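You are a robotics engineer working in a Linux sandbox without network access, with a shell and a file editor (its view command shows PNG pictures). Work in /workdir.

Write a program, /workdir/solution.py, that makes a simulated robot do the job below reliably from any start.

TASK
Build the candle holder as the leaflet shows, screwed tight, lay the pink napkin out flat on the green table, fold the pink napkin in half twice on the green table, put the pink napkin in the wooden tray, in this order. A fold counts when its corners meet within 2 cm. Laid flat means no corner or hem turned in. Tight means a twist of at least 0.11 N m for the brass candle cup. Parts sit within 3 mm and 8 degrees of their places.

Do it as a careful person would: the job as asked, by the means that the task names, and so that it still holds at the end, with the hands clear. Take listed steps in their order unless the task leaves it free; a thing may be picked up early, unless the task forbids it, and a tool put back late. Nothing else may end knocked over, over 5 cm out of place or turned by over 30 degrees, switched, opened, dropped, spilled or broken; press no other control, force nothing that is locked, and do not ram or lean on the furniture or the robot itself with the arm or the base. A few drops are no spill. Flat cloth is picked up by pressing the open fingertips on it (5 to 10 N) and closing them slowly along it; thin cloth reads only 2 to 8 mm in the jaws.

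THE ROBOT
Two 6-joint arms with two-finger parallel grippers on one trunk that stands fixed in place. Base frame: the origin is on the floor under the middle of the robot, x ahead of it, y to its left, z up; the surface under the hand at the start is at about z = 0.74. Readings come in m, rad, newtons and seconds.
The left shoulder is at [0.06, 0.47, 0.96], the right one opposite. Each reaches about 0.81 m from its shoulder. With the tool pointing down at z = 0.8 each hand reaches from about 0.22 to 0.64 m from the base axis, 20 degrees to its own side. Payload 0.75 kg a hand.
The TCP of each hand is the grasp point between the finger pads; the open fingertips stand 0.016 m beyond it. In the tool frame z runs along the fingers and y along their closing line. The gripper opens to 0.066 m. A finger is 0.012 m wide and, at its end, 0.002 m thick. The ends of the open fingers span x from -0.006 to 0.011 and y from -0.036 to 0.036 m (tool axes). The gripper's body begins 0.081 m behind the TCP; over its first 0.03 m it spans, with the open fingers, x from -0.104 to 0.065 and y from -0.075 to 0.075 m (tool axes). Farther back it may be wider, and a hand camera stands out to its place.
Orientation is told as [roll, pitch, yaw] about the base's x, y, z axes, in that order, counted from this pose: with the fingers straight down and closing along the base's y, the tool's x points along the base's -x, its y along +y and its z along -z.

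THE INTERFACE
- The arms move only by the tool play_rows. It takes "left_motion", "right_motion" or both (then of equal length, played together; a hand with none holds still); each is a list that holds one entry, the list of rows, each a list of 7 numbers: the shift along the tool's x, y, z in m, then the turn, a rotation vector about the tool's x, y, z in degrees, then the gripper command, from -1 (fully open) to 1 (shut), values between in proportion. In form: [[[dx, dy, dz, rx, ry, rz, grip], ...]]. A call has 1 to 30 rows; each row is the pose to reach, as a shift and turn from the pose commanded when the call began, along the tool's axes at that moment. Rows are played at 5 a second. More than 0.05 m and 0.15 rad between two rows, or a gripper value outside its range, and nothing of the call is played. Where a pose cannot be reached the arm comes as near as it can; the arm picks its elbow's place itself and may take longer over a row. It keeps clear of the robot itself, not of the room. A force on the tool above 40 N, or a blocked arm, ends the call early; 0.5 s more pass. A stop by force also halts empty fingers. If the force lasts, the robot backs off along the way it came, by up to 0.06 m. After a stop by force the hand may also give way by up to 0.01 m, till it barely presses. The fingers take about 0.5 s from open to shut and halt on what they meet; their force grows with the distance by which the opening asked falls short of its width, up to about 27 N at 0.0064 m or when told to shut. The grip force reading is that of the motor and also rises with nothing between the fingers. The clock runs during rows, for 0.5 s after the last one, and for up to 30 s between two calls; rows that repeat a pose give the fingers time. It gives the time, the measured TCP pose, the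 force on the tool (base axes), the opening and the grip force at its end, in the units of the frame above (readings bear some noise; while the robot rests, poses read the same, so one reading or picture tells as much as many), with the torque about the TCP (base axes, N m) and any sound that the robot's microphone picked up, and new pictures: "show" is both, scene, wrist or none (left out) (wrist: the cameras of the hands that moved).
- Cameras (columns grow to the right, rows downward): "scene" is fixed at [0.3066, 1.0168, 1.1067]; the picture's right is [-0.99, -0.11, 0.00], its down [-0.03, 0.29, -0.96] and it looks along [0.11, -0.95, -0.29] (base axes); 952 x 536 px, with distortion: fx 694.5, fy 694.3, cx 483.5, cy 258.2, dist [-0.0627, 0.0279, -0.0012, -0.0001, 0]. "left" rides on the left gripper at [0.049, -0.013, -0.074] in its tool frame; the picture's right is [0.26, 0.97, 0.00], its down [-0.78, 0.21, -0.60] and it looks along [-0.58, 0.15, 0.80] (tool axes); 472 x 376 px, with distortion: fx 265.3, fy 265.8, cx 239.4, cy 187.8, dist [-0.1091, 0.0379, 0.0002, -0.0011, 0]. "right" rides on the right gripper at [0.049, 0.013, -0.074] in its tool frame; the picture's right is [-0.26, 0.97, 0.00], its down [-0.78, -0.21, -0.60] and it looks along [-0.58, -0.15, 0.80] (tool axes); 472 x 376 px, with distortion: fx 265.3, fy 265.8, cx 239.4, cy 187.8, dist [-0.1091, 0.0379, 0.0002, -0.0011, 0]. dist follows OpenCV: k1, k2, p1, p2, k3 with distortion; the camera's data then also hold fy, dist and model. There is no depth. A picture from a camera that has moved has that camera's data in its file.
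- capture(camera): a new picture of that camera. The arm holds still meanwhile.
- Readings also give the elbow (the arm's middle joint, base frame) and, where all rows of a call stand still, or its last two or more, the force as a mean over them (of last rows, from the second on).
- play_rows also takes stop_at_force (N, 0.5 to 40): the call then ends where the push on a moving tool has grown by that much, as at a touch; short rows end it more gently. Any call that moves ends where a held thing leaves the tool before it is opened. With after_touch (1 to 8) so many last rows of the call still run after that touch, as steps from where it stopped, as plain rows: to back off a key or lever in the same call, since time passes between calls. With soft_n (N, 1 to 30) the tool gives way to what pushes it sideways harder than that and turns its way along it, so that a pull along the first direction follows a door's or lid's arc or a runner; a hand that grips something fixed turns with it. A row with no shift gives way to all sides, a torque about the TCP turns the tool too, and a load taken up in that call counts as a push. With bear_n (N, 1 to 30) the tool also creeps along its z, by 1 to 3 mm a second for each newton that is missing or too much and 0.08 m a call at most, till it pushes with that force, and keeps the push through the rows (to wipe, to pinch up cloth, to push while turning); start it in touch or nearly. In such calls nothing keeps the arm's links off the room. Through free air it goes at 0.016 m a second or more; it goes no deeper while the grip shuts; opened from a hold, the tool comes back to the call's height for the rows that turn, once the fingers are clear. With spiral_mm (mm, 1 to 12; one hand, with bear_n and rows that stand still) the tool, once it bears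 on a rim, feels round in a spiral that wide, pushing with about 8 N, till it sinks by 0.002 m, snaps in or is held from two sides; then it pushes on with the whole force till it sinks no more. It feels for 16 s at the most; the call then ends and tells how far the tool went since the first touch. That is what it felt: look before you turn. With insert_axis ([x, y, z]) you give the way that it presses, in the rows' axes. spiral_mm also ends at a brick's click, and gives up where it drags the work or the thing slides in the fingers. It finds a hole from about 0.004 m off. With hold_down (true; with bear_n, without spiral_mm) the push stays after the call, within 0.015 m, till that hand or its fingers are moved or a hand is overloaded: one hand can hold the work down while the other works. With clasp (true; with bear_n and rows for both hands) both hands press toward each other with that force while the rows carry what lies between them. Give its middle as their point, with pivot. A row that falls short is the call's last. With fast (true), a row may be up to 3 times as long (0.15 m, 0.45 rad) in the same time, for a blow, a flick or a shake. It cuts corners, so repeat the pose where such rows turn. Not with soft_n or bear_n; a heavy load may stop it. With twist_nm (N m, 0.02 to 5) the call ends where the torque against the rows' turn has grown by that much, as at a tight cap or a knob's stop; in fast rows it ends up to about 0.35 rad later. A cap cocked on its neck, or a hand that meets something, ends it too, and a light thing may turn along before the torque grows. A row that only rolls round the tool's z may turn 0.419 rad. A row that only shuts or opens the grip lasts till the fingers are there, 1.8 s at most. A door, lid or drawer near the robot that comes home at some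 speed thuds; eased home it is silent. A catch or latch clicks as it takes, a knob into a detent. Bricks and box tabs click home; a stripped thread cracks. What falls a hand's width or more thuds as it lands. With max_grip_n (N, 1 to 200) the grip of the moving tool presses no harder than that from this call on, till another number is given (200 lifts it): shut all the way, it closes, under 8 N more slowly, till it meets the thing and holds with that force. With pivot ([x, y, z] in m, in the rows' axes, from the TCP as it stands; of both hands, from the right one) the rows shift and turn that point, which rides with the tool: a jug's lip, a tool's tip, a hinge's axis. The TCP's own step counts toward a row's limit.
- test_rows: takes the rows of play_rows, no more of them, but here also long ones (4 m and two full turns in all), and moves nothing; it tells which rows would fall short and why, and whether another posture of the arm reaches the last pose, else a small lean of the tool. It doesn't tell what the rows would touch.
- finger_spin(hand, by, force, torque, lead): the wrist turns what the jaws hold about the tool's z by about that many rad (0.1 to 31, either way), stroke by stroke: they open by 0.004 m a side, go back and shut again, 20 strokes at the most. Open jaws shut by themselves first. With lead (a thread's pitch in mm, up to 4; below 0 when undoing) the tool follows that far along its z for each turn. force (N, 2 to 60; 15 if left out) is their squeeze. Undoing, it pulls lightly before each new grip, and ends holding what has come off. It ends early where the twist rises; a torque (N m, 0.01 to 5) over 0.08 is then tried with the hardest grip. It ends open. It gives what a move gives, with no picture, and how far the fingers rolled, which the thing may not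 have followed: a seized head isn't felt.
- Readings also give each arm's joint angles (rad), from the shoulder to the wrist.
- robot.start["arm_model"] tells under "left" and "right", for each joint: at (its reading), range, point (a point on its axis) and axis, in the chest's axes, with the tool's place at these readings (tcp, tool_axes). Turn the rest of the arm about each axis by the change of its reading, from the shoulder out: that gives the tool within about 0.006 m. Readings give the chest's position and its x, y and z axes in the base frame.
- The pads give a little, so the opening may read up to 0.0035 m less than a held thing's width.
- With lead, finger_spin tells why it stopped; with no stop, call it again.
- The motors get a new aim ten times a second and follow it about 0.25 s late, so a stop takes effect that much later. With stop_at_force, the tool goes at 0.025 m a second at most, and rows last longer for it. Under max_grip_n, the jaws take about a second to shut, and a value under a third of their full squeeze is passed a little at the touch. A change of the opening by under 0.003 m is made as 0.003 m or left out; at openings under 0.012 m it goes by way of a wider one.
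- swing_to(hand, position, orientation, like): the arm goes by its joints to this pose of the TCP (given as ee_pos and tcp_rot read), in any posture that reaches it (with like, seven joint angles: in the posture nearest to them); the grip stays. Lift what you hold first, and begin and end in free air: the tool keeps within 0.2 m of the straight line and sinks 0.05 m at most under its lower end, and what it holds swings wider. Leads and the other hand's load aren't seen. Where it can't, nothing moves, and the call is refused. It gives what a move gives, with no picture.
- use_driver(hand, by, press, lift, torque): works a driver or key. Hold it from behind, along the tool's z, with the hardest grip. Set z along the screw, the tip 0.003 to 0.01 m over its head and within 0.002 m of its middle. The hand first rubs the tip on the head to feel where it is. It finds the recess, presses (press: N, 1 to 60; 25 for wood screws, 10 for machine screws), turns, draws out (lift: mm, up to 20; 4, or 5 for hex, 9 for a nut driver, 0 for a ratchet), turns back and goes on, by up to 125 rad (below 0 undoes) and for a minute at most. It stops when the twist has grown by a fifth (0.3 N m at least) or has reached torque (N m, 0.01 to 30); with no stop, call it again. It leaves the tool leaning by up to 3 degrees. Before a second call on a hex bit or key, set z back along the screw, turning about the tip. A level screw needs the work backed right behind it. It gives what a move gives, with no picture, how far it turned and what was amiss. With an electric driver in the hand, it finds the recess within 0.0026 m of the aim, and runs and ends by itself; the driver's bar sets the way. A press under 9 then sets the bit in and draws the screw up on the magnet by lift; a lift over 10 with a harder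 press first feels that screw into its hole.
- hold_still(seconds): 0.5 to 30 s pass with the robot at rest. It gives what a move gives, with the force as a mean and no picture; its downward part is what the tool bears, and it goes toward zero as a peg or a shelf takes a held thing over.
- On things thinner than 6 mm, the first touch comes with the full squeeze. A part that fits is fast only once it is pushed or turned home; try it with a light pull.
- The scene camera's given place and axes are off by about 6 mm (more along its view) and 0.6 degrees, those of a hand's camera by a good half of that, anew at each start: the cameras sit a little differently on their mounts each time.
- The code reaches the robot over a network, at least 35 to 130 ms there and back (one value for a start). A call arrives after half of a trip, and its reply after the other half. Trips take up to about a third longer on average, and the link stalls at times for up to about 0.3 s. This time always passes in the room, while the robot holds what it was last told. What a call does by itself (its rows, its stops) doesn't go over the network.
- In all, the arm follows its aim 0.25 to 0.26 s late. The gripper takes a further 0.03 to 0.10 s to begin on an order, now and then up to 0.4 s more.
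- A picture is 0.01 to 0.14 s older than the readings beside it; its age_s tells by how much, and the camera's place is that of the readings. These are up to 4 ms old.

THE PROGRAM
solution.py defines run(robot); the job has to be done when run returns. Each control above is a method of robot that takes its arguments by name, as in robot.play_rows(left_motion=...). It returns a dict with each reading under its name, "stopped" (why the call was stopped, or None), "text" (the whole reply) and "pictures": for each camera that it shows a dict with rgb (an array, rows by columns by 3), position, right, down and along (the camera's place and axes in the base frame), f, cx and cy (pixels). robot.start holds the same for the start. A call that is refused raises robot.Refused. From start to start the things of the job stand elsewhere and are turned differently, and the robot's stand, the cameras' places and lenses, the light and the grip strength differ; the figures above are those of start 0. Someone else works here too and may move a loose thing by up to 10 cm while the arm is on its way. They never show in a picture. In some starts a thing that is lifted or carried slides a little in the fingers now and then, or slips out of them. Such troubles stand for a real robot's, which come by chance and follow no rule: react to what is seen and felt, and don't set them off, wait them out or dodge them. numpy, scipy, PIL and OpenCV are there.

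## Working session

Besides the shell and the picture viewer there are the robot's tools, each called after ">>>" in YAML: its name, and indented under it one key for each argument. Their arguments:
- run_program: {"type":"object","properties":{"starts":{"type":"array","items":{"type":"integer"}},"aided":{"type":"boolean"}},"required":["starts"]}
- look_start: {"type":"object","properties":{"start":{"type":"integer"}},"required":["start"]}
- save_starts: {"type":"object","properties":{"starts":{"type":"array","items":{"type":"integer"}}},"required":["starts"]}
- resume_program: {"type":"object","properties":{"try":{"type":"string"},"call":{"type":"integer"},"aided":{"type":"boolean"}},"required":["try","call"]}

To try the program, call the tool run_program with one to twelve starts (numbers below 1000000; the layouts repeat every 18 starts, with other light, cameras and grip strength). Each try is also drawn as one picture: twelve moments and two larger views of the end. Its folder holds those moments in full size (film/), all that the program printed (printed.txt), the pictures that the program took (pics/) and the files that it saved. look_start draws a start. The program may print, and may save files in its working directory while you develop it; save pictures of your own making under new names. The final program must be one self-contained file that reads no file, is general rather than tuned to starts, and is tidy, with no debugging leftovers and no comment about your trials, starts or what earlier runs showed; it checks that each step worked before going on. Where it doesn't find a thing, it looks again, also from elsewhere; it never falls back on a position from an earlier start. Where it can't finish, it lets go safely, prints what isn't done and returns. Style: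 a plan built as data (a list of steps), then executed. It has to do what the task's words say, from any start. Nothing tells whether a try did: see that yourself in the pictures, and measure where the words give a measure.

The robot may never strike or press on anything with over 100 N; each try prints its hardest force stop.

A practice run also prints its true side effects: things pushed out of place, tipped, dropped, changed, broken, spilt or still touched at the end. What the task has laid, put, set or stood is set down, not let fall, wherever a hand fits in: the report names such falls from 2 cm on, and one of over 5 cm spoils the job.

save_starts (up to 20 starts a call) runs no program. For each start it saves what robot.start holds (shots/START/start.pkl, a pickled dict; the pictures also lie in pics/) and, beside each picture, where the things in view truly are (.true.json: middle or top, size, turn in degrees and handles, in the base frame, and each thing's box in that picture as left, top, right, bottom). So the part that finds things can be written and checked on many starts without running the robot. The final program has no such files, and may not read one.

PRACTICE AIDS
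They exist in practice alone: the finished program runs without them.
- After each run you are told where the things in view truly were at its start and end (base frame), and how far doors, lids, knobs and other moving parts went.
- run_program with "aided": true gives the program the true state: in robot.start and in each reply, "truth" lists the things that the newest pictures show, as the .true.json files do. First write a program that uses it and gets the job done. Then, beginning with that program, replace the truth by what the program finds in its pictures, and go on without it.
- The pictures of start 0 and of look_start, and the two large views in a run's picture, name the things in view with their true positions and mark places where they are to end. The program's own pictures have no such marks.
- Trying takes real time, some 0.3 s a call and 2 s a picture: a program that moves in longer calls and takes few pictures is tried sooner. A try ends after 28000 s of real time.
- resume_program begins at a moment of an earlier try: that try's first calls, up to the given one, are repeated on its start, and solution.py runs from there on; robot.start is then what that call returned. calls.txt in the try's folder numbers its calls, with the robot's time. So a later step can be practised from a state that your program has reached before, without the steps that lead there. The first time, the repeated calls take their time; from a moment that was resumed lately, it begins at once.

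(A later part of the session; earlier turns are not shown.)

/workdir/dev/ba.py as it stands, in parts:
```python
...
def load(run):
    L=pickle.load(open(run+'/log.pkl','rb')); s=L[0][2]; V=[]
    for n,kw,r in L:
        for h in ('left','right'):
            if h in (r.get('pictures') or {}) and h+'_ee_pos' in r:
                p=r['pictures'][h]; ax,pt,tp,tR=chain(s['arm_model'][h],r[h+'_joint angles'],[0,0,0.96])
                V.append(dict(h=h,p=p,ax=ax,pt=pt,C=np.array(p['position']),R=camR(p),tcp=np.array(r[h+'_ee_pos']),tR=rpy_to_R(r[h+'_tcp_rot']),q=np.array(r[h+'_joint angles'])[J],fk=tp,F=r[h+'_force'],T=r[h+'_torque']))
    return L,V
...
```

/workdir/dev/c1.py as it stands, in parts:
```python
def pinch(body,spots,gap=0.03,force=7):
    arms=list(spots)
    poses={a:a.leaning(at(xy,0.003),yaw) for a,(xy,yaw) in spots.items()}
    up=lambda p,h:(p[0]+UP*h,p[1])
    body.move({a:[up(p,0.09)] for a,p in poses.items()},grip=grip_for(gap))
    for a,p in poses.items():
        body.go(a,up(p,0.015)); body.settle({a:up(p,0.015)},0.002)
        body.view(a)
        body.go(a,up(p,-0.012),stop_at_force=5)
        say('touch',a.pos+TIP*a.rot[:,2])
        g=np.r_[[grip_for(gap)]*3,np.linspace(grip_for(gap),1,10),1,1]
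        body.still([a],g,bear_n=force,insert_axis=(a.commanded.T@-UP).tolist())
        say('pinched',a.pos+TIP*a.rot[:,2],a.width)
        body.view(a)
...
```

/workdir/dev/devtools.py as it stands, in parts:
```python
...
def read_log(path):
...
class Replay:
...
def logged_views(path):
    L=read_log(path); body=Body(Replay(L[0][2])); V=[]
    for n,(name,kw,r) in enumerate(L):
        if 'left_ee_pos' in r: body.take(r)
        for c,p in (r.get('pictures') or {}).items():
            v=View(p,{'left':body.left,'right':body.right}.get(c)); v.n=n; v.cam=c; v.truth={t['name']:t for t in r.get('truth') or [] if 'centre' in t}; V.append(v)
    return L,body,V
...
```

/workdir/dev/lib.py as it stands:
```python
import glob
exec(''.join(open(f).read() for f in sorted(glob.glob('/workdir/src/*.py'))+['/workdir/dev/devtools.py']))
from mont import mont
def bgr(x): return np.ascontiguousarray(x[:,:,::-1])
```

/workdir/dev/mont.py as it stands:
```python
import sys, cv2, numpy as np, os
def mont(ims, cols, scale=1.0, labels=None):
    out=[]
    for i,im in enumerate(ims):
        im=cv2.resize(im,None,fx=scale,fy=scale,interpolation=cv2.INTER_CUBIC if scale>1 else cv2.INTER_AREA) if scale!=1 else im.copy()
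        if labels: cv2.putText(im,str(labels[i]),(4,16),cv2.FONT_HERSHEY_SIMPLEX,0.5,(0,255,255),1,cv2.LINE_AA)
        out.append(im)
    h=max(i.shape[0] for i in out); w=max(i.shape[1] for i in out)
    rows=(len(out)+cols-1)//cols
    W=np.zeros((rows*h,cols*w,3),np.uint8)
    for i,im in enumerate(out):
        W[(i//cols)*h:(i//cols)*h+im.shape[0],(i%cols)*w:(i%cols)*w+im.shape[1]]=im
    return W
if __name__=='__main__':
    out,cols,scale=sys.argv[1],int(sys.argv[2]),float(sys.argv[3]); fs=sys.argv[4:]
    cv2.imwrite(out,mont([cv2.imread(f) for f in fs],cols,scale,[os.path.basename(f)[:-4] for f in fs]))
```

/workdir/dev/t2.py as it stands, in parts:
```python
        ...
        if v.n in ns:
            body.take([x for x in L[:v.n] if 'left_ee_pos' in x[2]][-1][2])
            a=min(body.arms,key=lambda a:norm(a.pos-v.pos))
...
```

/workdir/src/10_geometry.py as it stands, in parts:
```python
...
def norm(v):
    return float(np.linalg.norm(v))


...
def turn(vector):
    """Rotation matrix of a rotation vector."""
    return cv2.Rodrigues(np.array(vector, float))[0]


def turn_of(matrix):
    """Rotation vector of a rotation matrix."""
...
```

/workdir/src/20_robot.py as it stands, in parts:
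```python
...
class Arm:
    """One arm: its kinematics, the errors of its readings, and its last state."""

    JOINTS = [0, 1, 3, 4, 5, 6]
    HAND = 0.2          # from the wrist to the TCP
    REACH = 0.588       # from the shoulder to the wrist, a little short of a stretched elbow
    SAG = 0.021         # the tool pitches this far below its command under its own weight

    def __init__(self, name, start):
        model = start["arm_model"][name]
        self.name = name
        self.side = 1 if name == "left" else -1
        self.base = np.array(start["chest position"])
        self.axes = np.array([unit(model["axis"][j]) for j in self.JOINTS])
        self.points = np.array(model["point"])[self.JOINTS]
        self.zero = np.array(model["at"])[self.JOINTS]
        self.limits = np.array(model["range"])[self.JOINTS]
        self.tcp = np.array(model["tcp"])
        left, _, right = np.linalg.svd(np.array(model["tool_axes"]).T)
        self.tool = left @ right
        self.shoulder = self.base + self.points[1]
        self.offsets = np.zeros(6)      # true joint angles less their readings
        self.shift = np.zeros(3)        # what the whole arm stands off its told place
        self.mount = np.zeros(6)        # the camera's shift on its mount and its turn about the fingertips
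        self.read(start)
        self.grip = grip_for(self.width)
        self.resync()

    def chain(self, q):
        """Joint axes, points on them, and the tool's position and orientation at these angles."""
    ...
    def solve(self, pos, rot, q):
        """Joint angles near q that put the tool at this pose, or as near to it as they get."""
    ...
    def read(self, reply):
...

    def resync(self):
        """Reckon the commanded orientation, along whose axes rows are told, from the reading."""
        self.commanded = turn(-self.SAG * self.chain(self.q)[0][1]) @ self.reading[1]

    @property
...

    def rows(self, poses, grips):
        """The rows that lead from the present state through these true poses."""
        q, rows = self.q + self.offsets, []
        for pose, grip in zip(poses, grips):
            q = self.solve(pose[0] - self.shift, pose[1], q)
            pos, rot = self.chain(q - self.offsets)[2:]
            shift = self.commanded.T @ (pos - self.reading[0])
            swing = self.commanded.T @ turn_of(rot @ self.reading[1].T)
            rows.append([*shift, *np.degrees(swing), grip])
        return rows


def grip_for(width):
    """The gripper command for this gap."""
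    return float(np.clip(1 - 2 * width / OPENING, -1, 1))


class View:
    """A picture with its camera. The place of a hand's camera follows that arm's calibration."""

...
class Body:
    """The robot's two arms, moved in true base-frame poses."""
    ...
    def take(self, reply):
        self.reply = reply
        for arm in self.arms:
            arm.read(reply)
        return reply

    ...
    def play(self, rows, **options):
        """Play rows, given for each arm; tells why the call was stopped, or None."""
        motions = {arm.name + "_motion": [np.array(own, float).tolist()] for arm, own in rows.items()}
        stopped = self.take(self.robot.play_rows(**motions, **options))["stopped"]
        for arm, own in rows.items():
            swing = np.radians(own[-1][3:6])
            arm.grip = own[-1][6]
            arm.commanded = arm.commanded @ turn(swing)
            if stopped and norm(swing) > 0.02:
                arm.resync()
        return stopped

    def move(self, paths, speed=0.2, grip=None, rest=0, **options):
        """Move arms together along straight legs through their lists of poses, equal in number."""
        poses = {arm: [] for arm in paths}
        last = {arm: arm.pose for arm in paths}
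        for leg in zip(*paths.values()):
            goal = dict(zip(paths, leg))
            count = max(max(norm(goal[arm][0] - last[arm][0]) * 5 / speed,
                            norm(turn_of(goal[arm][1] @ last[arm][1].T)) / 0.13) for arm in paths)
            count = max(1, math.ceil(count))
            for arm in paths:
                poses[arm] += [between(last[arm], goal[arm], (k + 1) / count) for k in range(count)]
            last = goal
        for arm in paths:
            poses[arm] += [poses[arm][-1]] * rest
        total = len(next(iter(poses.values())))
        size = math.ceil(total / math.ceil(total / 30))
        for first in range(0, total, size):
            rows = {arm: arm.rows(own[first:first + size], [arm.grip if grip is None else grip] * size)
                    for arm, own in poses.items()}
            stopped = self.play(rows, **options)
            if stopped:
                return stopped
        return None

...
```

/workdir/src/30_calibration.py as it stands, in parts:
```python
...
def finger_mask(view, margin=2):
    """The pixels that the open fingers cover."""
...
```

View /workdir/v/a.png

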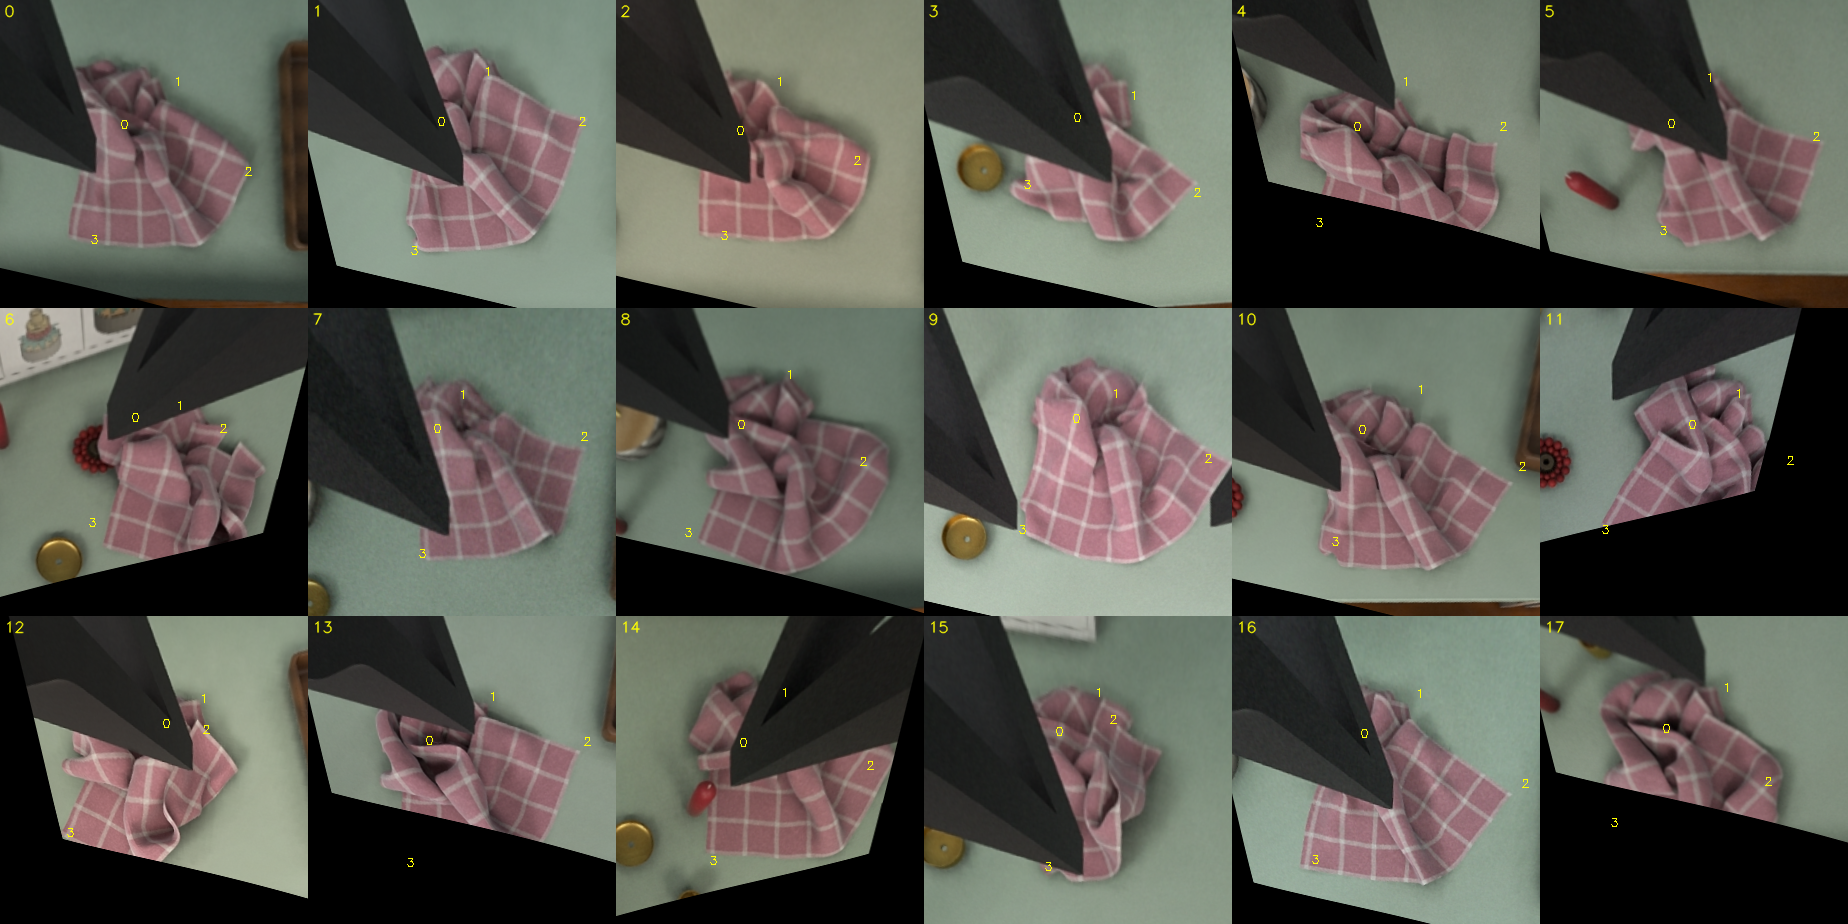

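```bash
cd /workdir; cat > dev/t5.py <<'E'
from lib import *
D=[]
for run in sorted(glob.glob('/workdir/runs/00[345]_*')):
    L=read_log(run); body=Body(Replay(L[0][2]))
    def tau(a):
        ax,pt,pos,rot=a.chain(a.q); J=np.c_[np.cross(ax,pos-pt),ax]
        return J@np.r_[a.force,a.torque]
    for name,kw,r in L[1:]:
        if name!='play_rows':
            if 'left_ee_pos' in r: body.take(r)
            continue
        pre={a:(a.q.copy(),tau(a),a.reading,a.commanded.copy()) for a in body.arms}
        body.take(r)
        for a in body.arms:
            m=kw.get(a.name+'_motion')
            if not m: continue
            rows=np.array(m[0]); q0,t0,rd,cm=pre[a]
            a.commanded=cm@turn(np.radians(rows[-1,3:6]))
            if r['stopped']: a.resync(); continue
            if 'bear_n' in kw or 'stop_at_force' in kw or a.reading[0][2]<0.768 or rd[0][2]<0.768: continue
            q=q0; Q=[q0]
            for row in rows:
                q=a.solve(rd[0]+cm@row[:3],turn(cm@np.radians(row[3:6]))@rd[1],q); Q.append(q)
            Q=np.array(Q); d=np.diff(Q,axis=0); k=np.where(np.abs(d).max(1)>1e-4)[0]
            if not len(k): continue
            D.append((os.path.basename(run),a.side,Q[-1]-q0,d[k[-1]],a.q-Q[-1],t0,tau(a),len(rows)-1-k[-1],a.q.copy()))
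pickle.dump(D,open('/workdir/v/fr.pkl','wb'))
mv,ld,err,t0,t1=[np.array([d[k] for d in D]) for k in (2,3,4,5,6)]
print(len(D))
import PIL.Image
W=np.full((3*300,6*300,3),255,np.uint8)
def sc(r,c,x,y,lx,ly,txt):
    o=np.array([c*300+150,r*300+150]); cv2.line(W,(o[0]-140,o[1]),(o[0]+140,o[1]),(200,200,200)); cv2.line(W,(o[0],o[1]-140),(o[0],o[1]+140),(200,200,200))
    for a,b,d in zip(x,y,D):
        h=hash(d[0]+str(d[1]))%1000; col=(h*37%200,h*91%200,h*53%200)
        cv2.circle(W,(int(o[0]+np.clip(a/lx,-1,1)*140),int(o[1]-np.clip(b/ly,-1,1)*140)),1,col,-1)
    cv2.putText(W,f'{txt} x{lx:.3g} y{ly:.3g}',(c*300+2,r*300+12),0,0.4,(0,0,0))
for j in range(6):
    lt=np.percentile(np.abs(t1[:,j]),99)*1.2; le=np.percentile(np.abs(err[:,j]),98)*1.2
    sc(0,j,t1[:,j]-t0[:,j],err[:,j],2*lt,le,f'j{j} err/dtau')
    sc(1,j,ld[:,j],t1[:,j],0.1,lt,'tau/laststep')
    sc(2,j,mv[:,j],err[:,j],0.4,le,'err/move')
    A=np.c_[t1[:,j]-t0[:,j]]; c=np.linalg.lstsq(A,err[:,j],rcond=None)[0]; print(j,c,1/c,np.std(err[:,j]),np.std(err[:,j]-A@c),np.median(np.abs(err[:,j]-A@c)))
cv2.imwrite('/workdir/v/a.png',W)
E
cd dev; python3 t5.py
```

```text
400
0 [0.0051] [195.3071] 0.006138522662494616 0.005790640007681053 0.002954331226683129
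1 [0.005] [201.1695] 0.017351083794560997 0.014657355265536609 0.010360924706787466
2 [0.0036] [278.7432] 0.017237066748480558 0.012664712421934655 0.006477851025364666
3 [0.0316] [31.6762] 0.013028541390054098 0.011701420320792898 0.006628015355299737
4 [-0.0014] [-709.1606] 0.010945508192171681 0.0105044148544332 0.006753085550503132
5 [-0.0009] [-1110.6249] 0.009517287157514985 0.009517006647700405 0.004806193976109889
```

View /workdir/v/a.png

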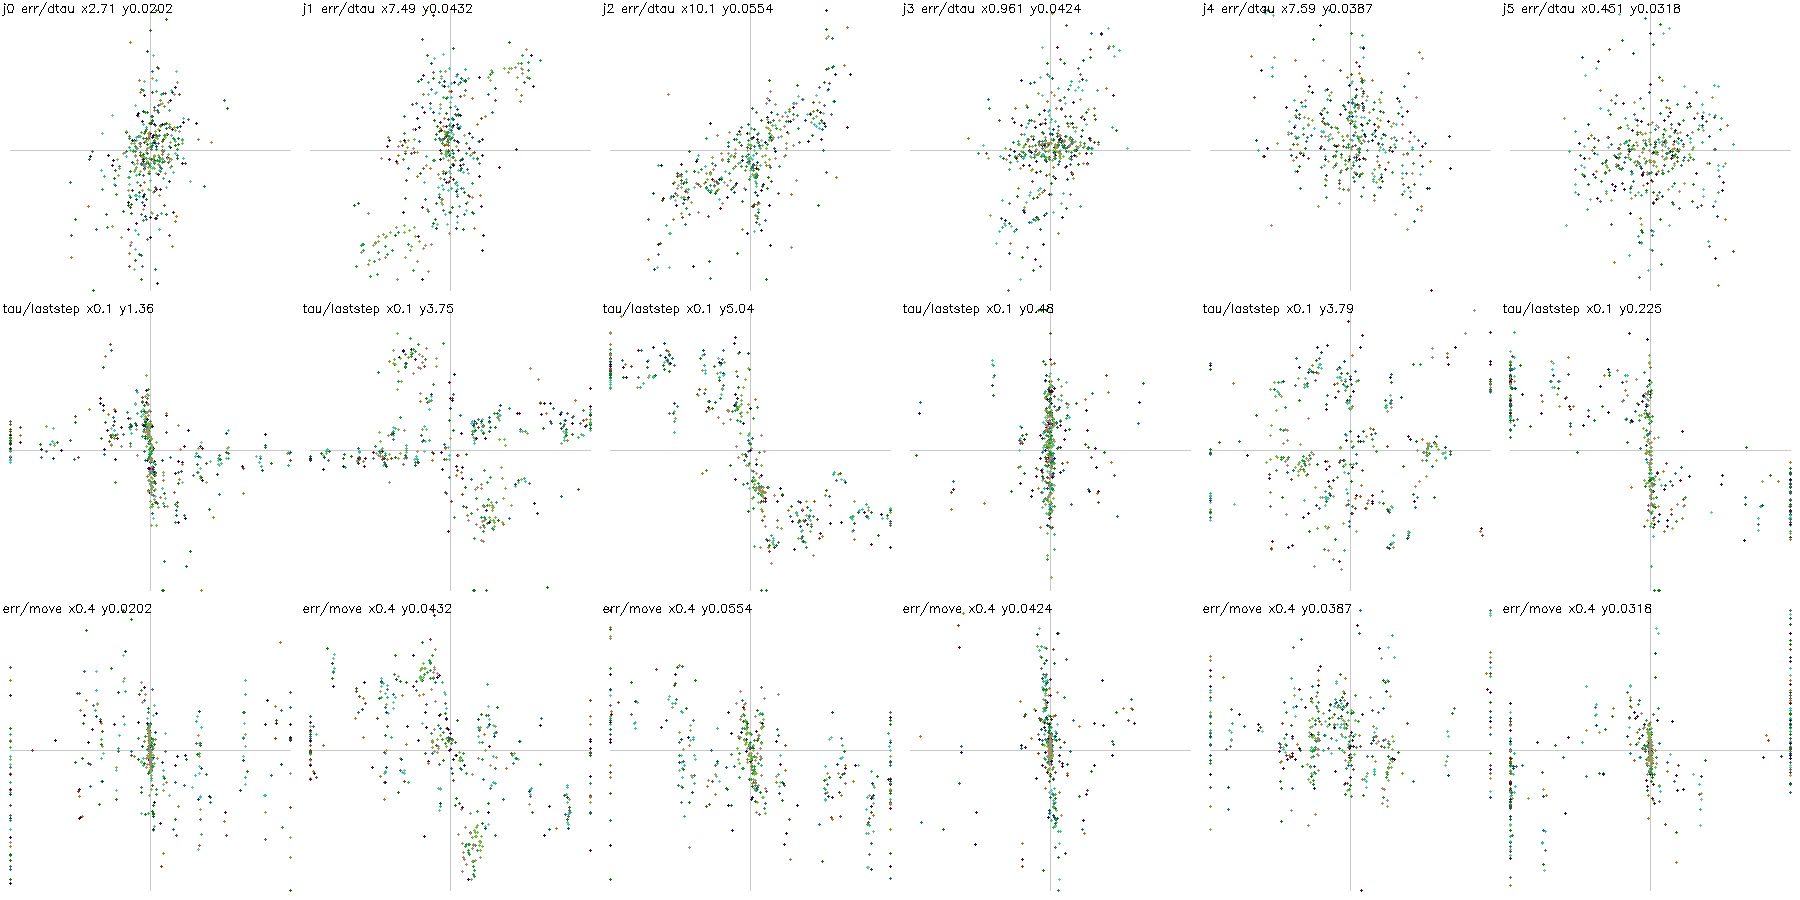

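```bash
cd /workdir; cat > dev/t6.py <<'E'
from lib import *
from scipy.optimize import least_squares
# sequences per arm: list of (Q path, q_after, valid)
S=[]
for run in sorted(glob.glob('/workdir/runs/00[345]_*')):
    L=read_log(run); body=Body(Replay(L[0][2])); seq={a:[] for a in body.arms}
    for name,kw,r in L[1:]:
        if name!='play_rows':
            if 'left_ee_pos' in r: body.take(r)
            continue
        pre={a:(a.q.copy(),a.reading,a.commanded.copy()) for a in body.arms}
        body.take(r)
        for a in body.arms:
            m=kw.get(a.name+'_motion')
            if not m: continue
            rows=np.array(m[0]); q0,rd,cm=pre[a]
            a.commanded=cm@turn(np.radians(rows[-1,3:6]))
            if r['stopped'] and norm(rows[-1,3:6])>1: a.resync()
            ok=not(r['stopped'] or 'bear_n' in kw or 'stop_at_force' in kw or a.reading[0][2]<0.760 or rd[0][2]<0.760)
            q=q0; Q=[q0]
            for row in rows:
                q=a.solve(rd[0]+cm@row[:3],turn(cm@np.radians(row[3:6]))@rd[1],q); Q.append(q)
            def grav(q):
                ax,pt,pos,rot=a.chain(q); com=pos-0.11*rot[:,2]
                return np.array([np.cross(ax,com-pt)[:,2],np.cross(ax,(pt[2]+pt[4])/2-pt)[:,2]*[0,1,1,0,0,0],np.cross(ax,pt[2]-pt)[:,2]*[0,1,0,0,0,0]])
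            seq[a].append((np.array(Q),a.q.copy(),ok,grav(q0),grav(a.q),rows))
    S+=[(os.path.basename(run),a.side,seq[a]) for a in body.arms]
pickle.dump(S,open('/workdir/v/fr.pkl','wb'))
def resid(p,j,SS,raw=False):
    out=[]
    for _,_,seq in SS:
        s=0; known=False
        for Q,q1,ok,g0,g1,rows in seq:
            if not ok: known=False; s=0; continue
            s0=s; dsag=(g1-g0)[:,j]@p[1:]
            for d in np.diff(Q[:,j]): s=np.clip(s+d+dsag/len(Q),-abs(p[0]),abs(p[0]))
            pred=Q[-1,j]+dsag-(s-s0)
            if known: out.append((q1[j]-pred,q1[j]-Q[-1,j],s-s0,len(rows)))
            s=np.clip(s-(q1[j]-pred)*0,-abs(p[0]),abs(p[0])); known=True
    out=np.array(out); return out if raw else out[:,0]
W=np.full((300,6*300,3),255,np.uint8)
for j in range(6):
    r=least_squares(resid,[0.01,0,0,0],args=(j,S),loss='soft_l1',f_scale=0.003,x_scale=0.01); o=resid(r.x,j,S,True)
    print(j,r.x,'rms before',o[:,1].std().round(4),'after',o[:,0].std().round(4),'med',np.median(np.abs(o[:,1])).round(4),np.median(np.abs(o[:,0])).round(4))
    print('   per run',np.array([abs(least_squares(lambda p:resid(np.r_[p,r.x[1:]],j,[x]),[r.x[0]],x_scale=0.01).x[0]) for x in S if len(x[2])>12]))
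    for a,b in zip(o[:,1]-o[:,0],o[:,1]): cv2.circle(W,(int(j*300+150+a/0.05*140),int(150-b/0.05*140)),1,(0,0,0),-1)
cv2.imwrite('/workdir/v/a.png',W)
E
cd dev; python3 t6.py
```

```text
0 [0.0024 0.     0.     0.    ] rms before 0.0058 after 0.0054 med 0.0026 0.002
   per run [0.     0.0023 0.0022 0.002  0.001  0.001  0.0014 0.0016 0.0024 0.0033 0.0031 0.0071 0.0019 0.0014 0.0045 0.0069 0.0038]
1 [ 0.0119 -0.0705 -0.2365  0.2654] rms before 0.0157 after 0.0078 med 0.0091 0.0035
   per run [0.0115 0.0099 0.0122 0.0101 0.0121 0.011  0.0104 0.0122 0.0118 0.0074 0.0099 0.0084 0.0085 0.0104 0.0143 0.0122 0.0131]
2 [0.0084 0.0238 0.3576 0.    ] rms before 0.0171 after 0.0126 med 0.0106 0.005
   per run [0.0106 0.0094 0.0139 0.0085 0.012  0.0088 0.0118 0.0108 0.0102 0.0102 0.0124 0.0092 0.0098 0.0051 0.0052 0.0083 0.0052]
3 [0.008  1.3175 0.     0.    ] rms before 0.0127 after 0.0114 med 0.004 0.0047
   per run [0.0115 0.0094 0.0098 0.0086 0.0108 0.008  0.0095 0.0298 0.0077 0.0062 0.0116 0.003  0.006  0.0044 0.0053 0.008  0.0068]
4 [0.0017 0.     0.     0.    ] rms before 0.0112 after 0.0112 med 0.0067 0.0061
   per run [0.0004 0.0017 0.0009 0.0016 0.0009 0.0018 0.     0.     0.0011 0.0001 0.     0.0005 0.     0.     0.0023 0.0025 0.001 ]
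5 [  0.0011 -52.5099   0.       0.    ] rms before 0.0095 after 0.0096 med 0.0045 0.0038
   per run [0.0001 0.0006 0.0001 0.0003 0.     0.0005 0.0001 0.     0.     0.0002 0.     0.0015 0.0001 0.0023 0.0019 0.0044 0.0009]
```

View /workdir/v/a.png

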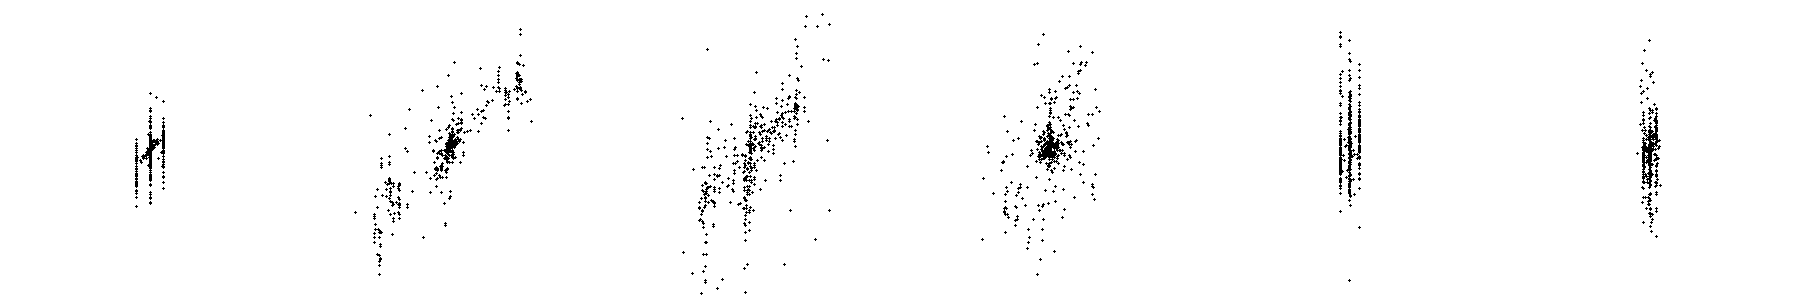

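```bash
cd /workdir; cat > dev/t7.py <<'E'
from lib import *
from scipy.optimize import least_squares
S=[]
for run in sorted(glob.glob('/workdir/runs/00[34]_*')):
    L=read_log(run); body=Body(Replay(L[0][2])); seq={a:[] for a in body.arms}; st={a:(a.reading,a.q.copy()) for a in body.arms}; alive={a:True for a in body.arms}
    for name,kw,r in L[1:]:
        if 'left_ee_pos' in r: body.take(r)
        if name!='play_rows': continue
        for a in body.arms:
            m=kw.get(a.name+'_motion')
            if not m: continue
            if r['stopped'] or 'bear_n' in kw or 'stop_at_force' in kw or a.reading[0][2]<0.79: alive[a]=False
            if alive[a]: seq[a].append((np.array(m[0]),a.q.copy()))
    S+=[(os.path.basename(run),a,st[a],seq[a]) for a in body.arms]
print([len(s[3]) for s in S])
def grav(a,q):
    ax,pt,pos,rot=a.chain(q); com=pos-0.09*rot[:,2]
    return np.array([np.cross(ax,com-pt)[:,2],np.cross(ax,pt[4]-pt)[:,2]*[0,1,1,0,0,0],np.cross(ax,pt[2]-pt)[:,2]*[0,1,0,0,0,0],np.cross(ax,rot[:,0])[:,2]])
def cmds(s,x):
    _,a,(rd,q),seq=s; pos,rot=rd[0]+x[:3],turn(x[3:])@rd[1]; out=[]
    for rows,q1 in seq:
        Q=[a.solve(pos,rot,q)]
        for row in rows[[len(rows)//2,-1]]:
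            Q.append(a.solve(pos+rot@row[:3],rot@turn(np.radians(row[3:6])),Q[-1]))
        pos,rot=pos+rot@rows[-1,:3],rot@turn(np.radians(rows[-1,3:6])); q=Q[-1]; out.append(np.array(Q))
    return np.array(out)
# linearise in the unknown first command
lin=[]
for s in S:
    Q0=cmds(s,np.zeros(6)); J=np.stack([(cmds(s,d)[:,-1]-Q0[:,-1])/1e-3 for d in np.eye(6)*1e-3],-1)
    lin.append((Q0,J,np.array([q for _,q in s[3]]),np.array([grav(s[1],q) for _,q in s[3]])))
def model(p,raw=False):
    d=p[:6]; G=p[6:30].reshape(4,6); X=p[30:].reshape(-1,6); R=[];SS=[];EE=[]
    for (Q0,J,q,g),x in zip(lin,X):
        s=np.zeros(6); ss=[]
        for Q in Q0:
            for dq in np.diff(Q,axis=0): s=np.clip(s+dq,-np.abs(d),np.abs(d))
            ss.append(s)
        e=Q0[:,-1]+J@x-q-(g*G).sum(1); R.append(e-np.array(ss)); SS.append(np.array(ss)); EE.append(e)
    if raw: return R,SS,EE
    return np.r_[np.concatenate(R).ravel(),p[6:30]*0.01,X.ravel()*0.01]
r=least_squares(model,np.r_[np.full(6,0.008),np.zeros(24+6*len(S))],x_scale=0.01,loss='soft_l1',f_scale=0.004)
print(r.x[:6]); print(r.x[6:30].reshape(4,6)); print(r.x[30:].reshape(-1,6))
R,SS,EE=[np.concatenate(x) for x in model(r.x,True)]; print(R.std(0),np.median(np.abs(R),0),EE.std(0))
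W=np.full((300,6*300,3),255,np.uint8); mv=np.concatenate([l[0][:,-1]-l[0][:,-2] for l in lin])
for j in range(6):
    for a,b in zip(mv[:,j],EE[:,j]): cv2.circle(W,(int(j*300+150+np.clip(a/0.25,-1,1)*140),int(150-b/0.03*140)),1,(0,0,0),-1)
cv2.imwrite('/workdir/v/a.png',W)
E
cd dev; python3 t7.py
```

```text
[19, 20, 19, 20, 19, 20, 19, 20, 10, 9, 10, 9, 10, 9]
[ 0.0043  0.0106  0.0077  0.0012 -0.0014  0.0055]
[[-0.      0.0205 -0.003   0.0355  0.0526  0.0046]
 [ 0.      0.0153  0.0258  0.      0.     -0.    ]
 [ 0.      0.0172 -0.     -0.     -0.     -0.    ]
 [-0.      0.0013  0.0004 -0.0001 -0.0008  0.0021]]
[[-0.0001 -0.0002  0.0053 -0.0099 -0.0112  0.0005]
 [-0.0008 -0.0007  0.0093  0.0205 -0.0103 -0.0002]
 [ 0.0007 -0.0008  0.0068 -0.0137 -0.0138  0.0002]
 [-0.      0.0011  0.0076  0.0162 -0.0138  0.0005]
 [ 0.0003  0.      0.006  -0.0056 -0.0151  0.0004]
 [-0.0012 -0.0007  0.0094  0.0191 -0.0114  0.0019]
 [-0.0007 -0.0001  0.0081 -0.0161 -0.012  -0.0007]
 [-0.0007 -0.0006  0.007   0.0163 -0.0135 -0.0013]
 [-0.     -0.0008  0.0069 -0.0127 -0.0157 -0.0021]
 [-0.0004 -0.0001  0.0081  0.0182 -0.0132 -0.0008]
 [-0.0004  0.0001  0.0056 -0.0101 -0.0119  0.0014]
 [ 0.0003  0.0004  0.0092  0.0188 -0.0131 -0.0004]
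 [ 0.001   0.0005  0.0057  0.0002 -0.0179  0.0006]
 [-0.0006  0.0005  0.0131  0.0229 -0.0149 -0.0008]]
[0.0031 0.0038 0.0043 0.0027 0.0039 0.0042] [0.0017 0.002  0.0028 0.0016 0.0023 0.0025] [0.0053 0.0106 0.0089 0.003  0.0042 0.0069]
```

View /workdir/v/a.png

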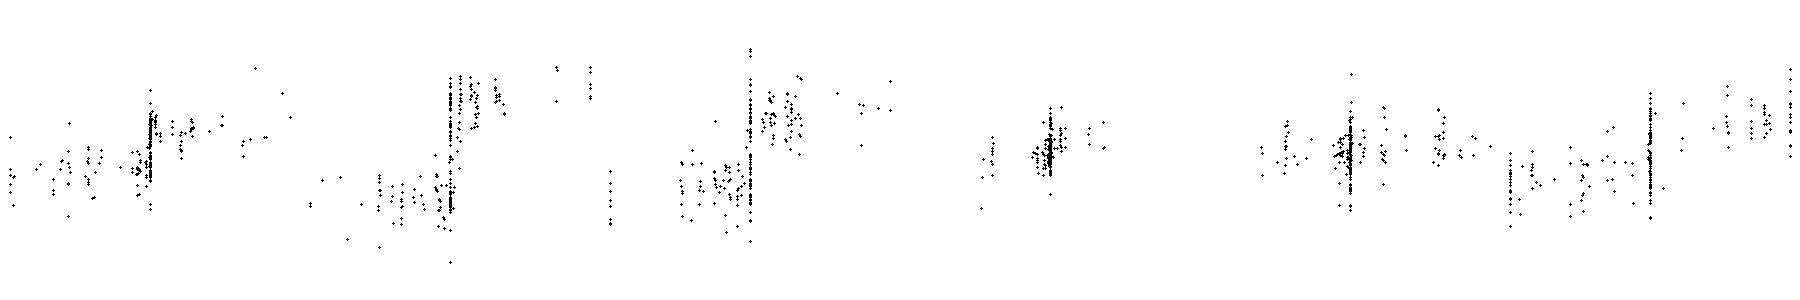

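```bash
cd /workdir; python3 - <<'E'
p='src/20_robot.py'; s=open(p).read()
s=s.replace('''    SAG = 0.021         # the tool pitches this far below its command under its own weight
''','''    SAG = np.array([0, 0.04, 0.023, 0.035, 0.05, 0])                    # rad a joint gives per metre of the hand's lever
    STICK = np.array([0.0032, 0.0090, 0.0068, 0.001, 0.001, 0.004])     # rad a joint trails its command, for friction
''')
s=s.replace('''    def resync(self):
        """Reckon the commanded orientation, along whose axes rows are told, from the reading."""
        self.commanded = turn(-self.SAG * self.chain(self.q)[0][1]) @ self.reading[1]
''','''    def sag(self, q):
        axes, points, tcp, tool = self.chain(q)
        return self.SAG * np.cross(axes, tcp - 0.09 * tool[:, 2] - points)[:, 2]

    def resync(self):
        """Reckon the commanded orientation, along whose axes rows are told, from the reading."""
        self.commanded = self.chain(self.q + self.sag(self.q))[3]
''')
s=s.replace('''        self.read(start)
        self.grip''','''        self.lead = np.zeros(6)         # how far each joint's command is ahead of it
        self.read(start)
        self.grip''')
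a=s.index('    def rows(self, poses, grips):'); b=s.index('def grip_for')
s=s[:a]+'''    def rows(self, poses, grips):
        """The rows that lead through these true poses, each joint being led by what its friction holds back."""
        q, lead, rows = self.q, self.lead, []
        start = self.chain(q + self.sag(q) + lead)[2:]
        turned_at = q
        for pose, grip in zip(poses, grips):
            q = self.solve(pose[0] - self.shift, pose[1], q + self.offsets) - self.offsets
            moves = np.abs(q - turned_at) > 0.0012
            lead = np.where(moves, self.STICK * np.sign(q - turned_at), lead)
            turned_at = np.where(moves, q, turned_at)
            pos, rot = self.chain(q + self.sag(q) + lead)[2:]
            shift = self.commanded.T @ (pos - start[0])
            swing = self.commanded.T @ turn_of(rot @ start[1].T)
            rows.append([*shift, *np.degrees(swing), grip])
        self.aim = q + lead
        return rows


'''+s[b:]
s=s.replace('''            stopped = self.play(rows, **options)
            if stopped:''','''            stopped = self.play(rows, **options)
            for arm in paths:
                arm.lead = np.zeros(6) if stopped else np.clip(arm.aim - arm.q, -arm.STICK, arm.STICK)
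            if stopped:''')
s=s.replace('''        self.read(start)
        self.grip = grip_for(self.width)''','''        self.read(start)
        self.aim = self.q
        self.grip = grip_for(self.width)''')
s=s.replace("/ 0.13) for arm in paths)","/ 0.11) for arm in paths)")
open(p,'w').write(s)
E
cat > dev/t8.py <<'E'
from lib import *
import json
for s in range(18):
    T={}
    for f in glob.glob(f'/workdir/shots/{s}/pics/*.true.json')+glob.glob(f'/workdir/shots/{s}/*.true.json'):
        j=json.load(open(f))
        for x in (j if isinstance(j,list) else j.get('things',[])):
            T.setdefault(x['name'],{}).update(x)
    g=lambda n,k='centre':np.array(T[n].get(k,T[n].get('top',[9,9,9])))[:2] if n in T else np.array([9,9])
    if s==0: print(T.keys(), T['green table'], T['candle holder leaflet'],T['wooden tray'])
    t=g('green table')
    print(s,'front',round(t[0]-.33,3),'ty',t[1],'foot',g('birch foot'),'rel',g('birch foot')-t+[.33,0],'tray',g('wooden tray')-t+[.33,0],'leaf',g('candle holder leaflet')-t+[.33,0],'nap',g('pink napkin')-t+[.33,0])
E
cd dev; python3 t8.py
```

```text
Traceback (most recent call last):
  File "/workdir/dev/t8.py", line 10, in <module>
    if s==0: print(T.keys(), T['green table'], T['candle holder leaflet'],T['wooden tray'])
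                                               ~^^^^^^^^^^^^^^^^^^^^^^^^^
KeyError: 'candle holder leaflet'
```

```bash
cd /workdir/dev; sed -i "s/    if s==0: print.*/    if s==2: print(T.keys(), T['green table'], T.get('candle holder leaflet'),T['wooden tray'])/" t8.py; python3 t8.py
```

```text
0 front 0.225 ty -0.05 foot [0.34 0.11] rel [0.115 0.16 ] tray [ 0.178 -0.352] leaf [8.775 9.05 ] nap [ 0.167 -0.061]
1 front 0.275 ty 0.0 foot [0.542 0.143] rel [0.267 0.143] tray [ 0.202 -0.329] leaf [8.725 9.   ] nap [ 0.196 -0.018]
dict_keys(['birch foot', 'teal leaf collar', 'red berry ring', 'brass drip dish', 'short red candle', 'brass candle cup', 'pink napkin', 'green table', 'wooden tray', 'candle holder leaflet']) {'name': 'green table', 'top': [0.555, 0.05, 0.74], 'size': [0.98, 0.66], 'yaw': -90.0} {'name': 'candle holder leaflet', 'centre': [0.77, 0.264, 0.873], 'size': [0.42, 0.193, 0.265], 'yaw': -85.0, 'tilt': 0, 'foot_top_z': [0.74, 1.005], 'box': [1, 200, 281, 383]} {'name': 'wooden tray', 'top': [0.39, -0.316, 0.745], 'size': [0.235, 0.235, 0.028], 'yaw': -90.0, 'centre': [0.39, -0.316, 0.754], 'tilt': 0, 'foot_top_z': [0.74, 0.768], 'box': [19, 45, 202, 190]}
2 front 0.225 ty 0.05 foot [0.494 0.38 ] rel [0.269 0.33 ] tray [ 0.165 -0.366] leaf [0.545 0.214] nap [ 0.212 -0.029]
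3 front 0.275 ty -0.05 foot [0.587 0.34 ] rel [0.312 0.39 ] tray [ 0.154 -0.344] leaf [8.725 9.05 ] nap [0.185 0.032]
4 front 0.225 ty 0.05 foot [0.448 0.24 ] rel [0.223 0.19 ] tray [ 0.289 -0.321] leaf [0.541 0.191] nap [0.152 0.007]
5 front 0.275 ty 0.05 foot [0.624 0.282] rel [0.349 0.232] tray [ 0.292 -0.361] leaf [8.725 8.95 ] nap [ 0.132 -0.003]
6 front 0.175 ty -0.05 foot [0.39  0.253] rel [0.215 0.303] tray [ 0.256 -0.34 ] leaf [0.502 0.145] nap [0.252 0.024]
7 front 0.275 ty 0.05 foot [0.457 0.227] rel [0.182 0.177] tray [ 0.174 -0.339] leaf [0.493 0.174] nap [ 0.226 -0.043]
8 front 0.225 ty -0.1 foot [0.457 0.055] rel [0.232 0.155] tray [ 0.221 -0.336] leaf [8.775 9.1  ] nap [ 0.171 -0.025]
9 front 0.275 ty -0.05 foot [0.479 0.275] rel [0.204 0.325] tray [ 0.285 -0.352] leaf [8.725 9.05 ] nap [ 0.225 -0.037]
10 front 0.325 ty -0.05 foot [0.574 0.315] rel [0.249 0.365] tray [ 0.242 -0.335] leaf [8.675 9.05 ] nap [ 0.143 -0.038]
11 front 0.225 ty 0.0 foot [0.439 0.361] rel [0.214 0.361] tray [ 0.197 -0.355] leaf [8.775 9.   ] nap [0.17  0.024]
12 front 0.225 ty 0.1 foot [0.391 0.404] rel [0.166 0.304] tray [ 0.242 -0.33 ] leaf [8.775 8.9  ] nap [ 0.205 -0.031]
13 front 0.225 ty 0.1 foot [0.528 0.526] rel [0.303 0.426] tray [ 0.303 -0.318] leaf [0.546 0.212] nap [ 0.16  -0.019]
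14 front 0.275 ty 0.05 foot [0.431 0.345] rel [0.156 0.295] tray [ 0.235 -0.319] leaf [0.506 0.222] nap [0.23  0.017]
15 front 0.275 ty 0.05 foot [0.543 0.26 ] rel [0.268 0.21 ] tray [ 0.24  -0.345] leaf [8.725 8.95 ] nap [0.247 0.001]
16 front 0.275 ty -0.05 foot [0.485 0.17 ] rel [0.21 0.22] tray [ 0.136 -0.314] leaf [8.725 9.05 ] nap [0.193 0.012]
17 front 0.175 ty 0.0 foot [0.334 0.289] rel [0.159 0.289] tray [ 0.22  -0.352] leaf [0.544 0.246] nap [0.174 0.013]
```

```bash
cd /workdir/dev; cat > t9.py <<'E'
from lib import *
def chroma(rgb):
    l=np.log(cv2.GaussianBlur(rgb.astype(np.float32),(0,0),0.8)+4)
    return np.stack([l[...,0]-l[...,1],l[...,2]-l[...,1],l.mean(2)],-1)
def mode(c):
    c=c[(c[:,0]<0.08)&(c[:,2]>4.3)]
    H,ea,eb=np.histogram2d(c[:,0],c[:,1],bins=100,range=[[-.5,.5]]*2); H=cv2.GaussianBlur(H,(0,0),1.5); i,j=np.unravel_index(H.argmax(),H.shape)
    m=np.array([ea[i],eb[j]])+0.005; k=np.linalg.norm(c[:,:2]-m,axis=1)<0.04
    return np.median(c[k],0)
ims=[]
for run in ['003_start2','003_start6','003_start15','004_start10','004_start11','004_start13']:
    L,body,V=logged_views('/workdir/runs/'+run)
    for cam in ('left','right'):
        vs=[v for v in V if v.cam==cam][:12]; M=np.array([mode(chroma(v.rgb).reshape(-1,3)) for v in vs]); print(run,cam,np.median(M,0),M.std(0))
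        C=np.concatenate([(chroma(v.rgb)-np.median(M,0))[~finger_mask(v,4)] for v in vs])
        H=np.histogram2d(C[:,1],C[:,0],bins=300,range=[[-1,1],[-0.5,1.5]])[0]
        im=cv2.applyColorMap(np.clip(np.log1p(H)*32,0,255).astype(np.uint8)[::-1],cv2.COLORMAP_INFERNO)
        for t in np.arange(-1,1.6,0.25):
            cv2.line(im,(int((t+.5)*150),0),(int((t+.5)*150),299),(70,70,70)); cv2.line(im,(0,int((1-t)*150)),(299,int((1-t)*150)),(70,70,70))
        ims.append(im)
cv2.imwrite('/workdir/v/a.png',mont(ims,6))
E
python3 t9.py
```

```text
003_start2 left [-0.1076 -0.1263  4.8207] [0.0016 0.0023 0.0384]
003_start2 right [-0.0301 -0.1555  4.901 ] [0.014  0.039  0.0607]
003_start6 left [-0.0939 -0.1266  4.8563] [0.0037 0.0026 0.0369]
003_start6 right [-0.1112 -0.1033  4.9617] [0.006  0.002  0.0502]
003_start15 left [-0.1083 -0.1216  4.9154] [0.0017 0.0032 0.0403]
003_start15 right [-0.1119 -0.1206  4.8958] [0.005  0.0401 0.0789]
004_start10 left [-0.088  -0.1256  5.0147] [0.0046 0.041  0.0498]
004_start10 right [-0.1026 -0.1158  4.8963] [0.0072 0.0036 0.0511]
004_start11 left [-0.1119 -0.0681  4.8481] [0.0302 0.0194 0.0928]
004_start11 right [-0.1454 -0.11    4.9223] [0.0059 0.0395 0.0724]
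004_start13 left [-0.0879 -0.1165  4.9361] [0.0306 0.046  0.1385]
004_start13 right [-0.0899 -0.1013  4.9935] [0.0102 0.0396 0.0665]
```

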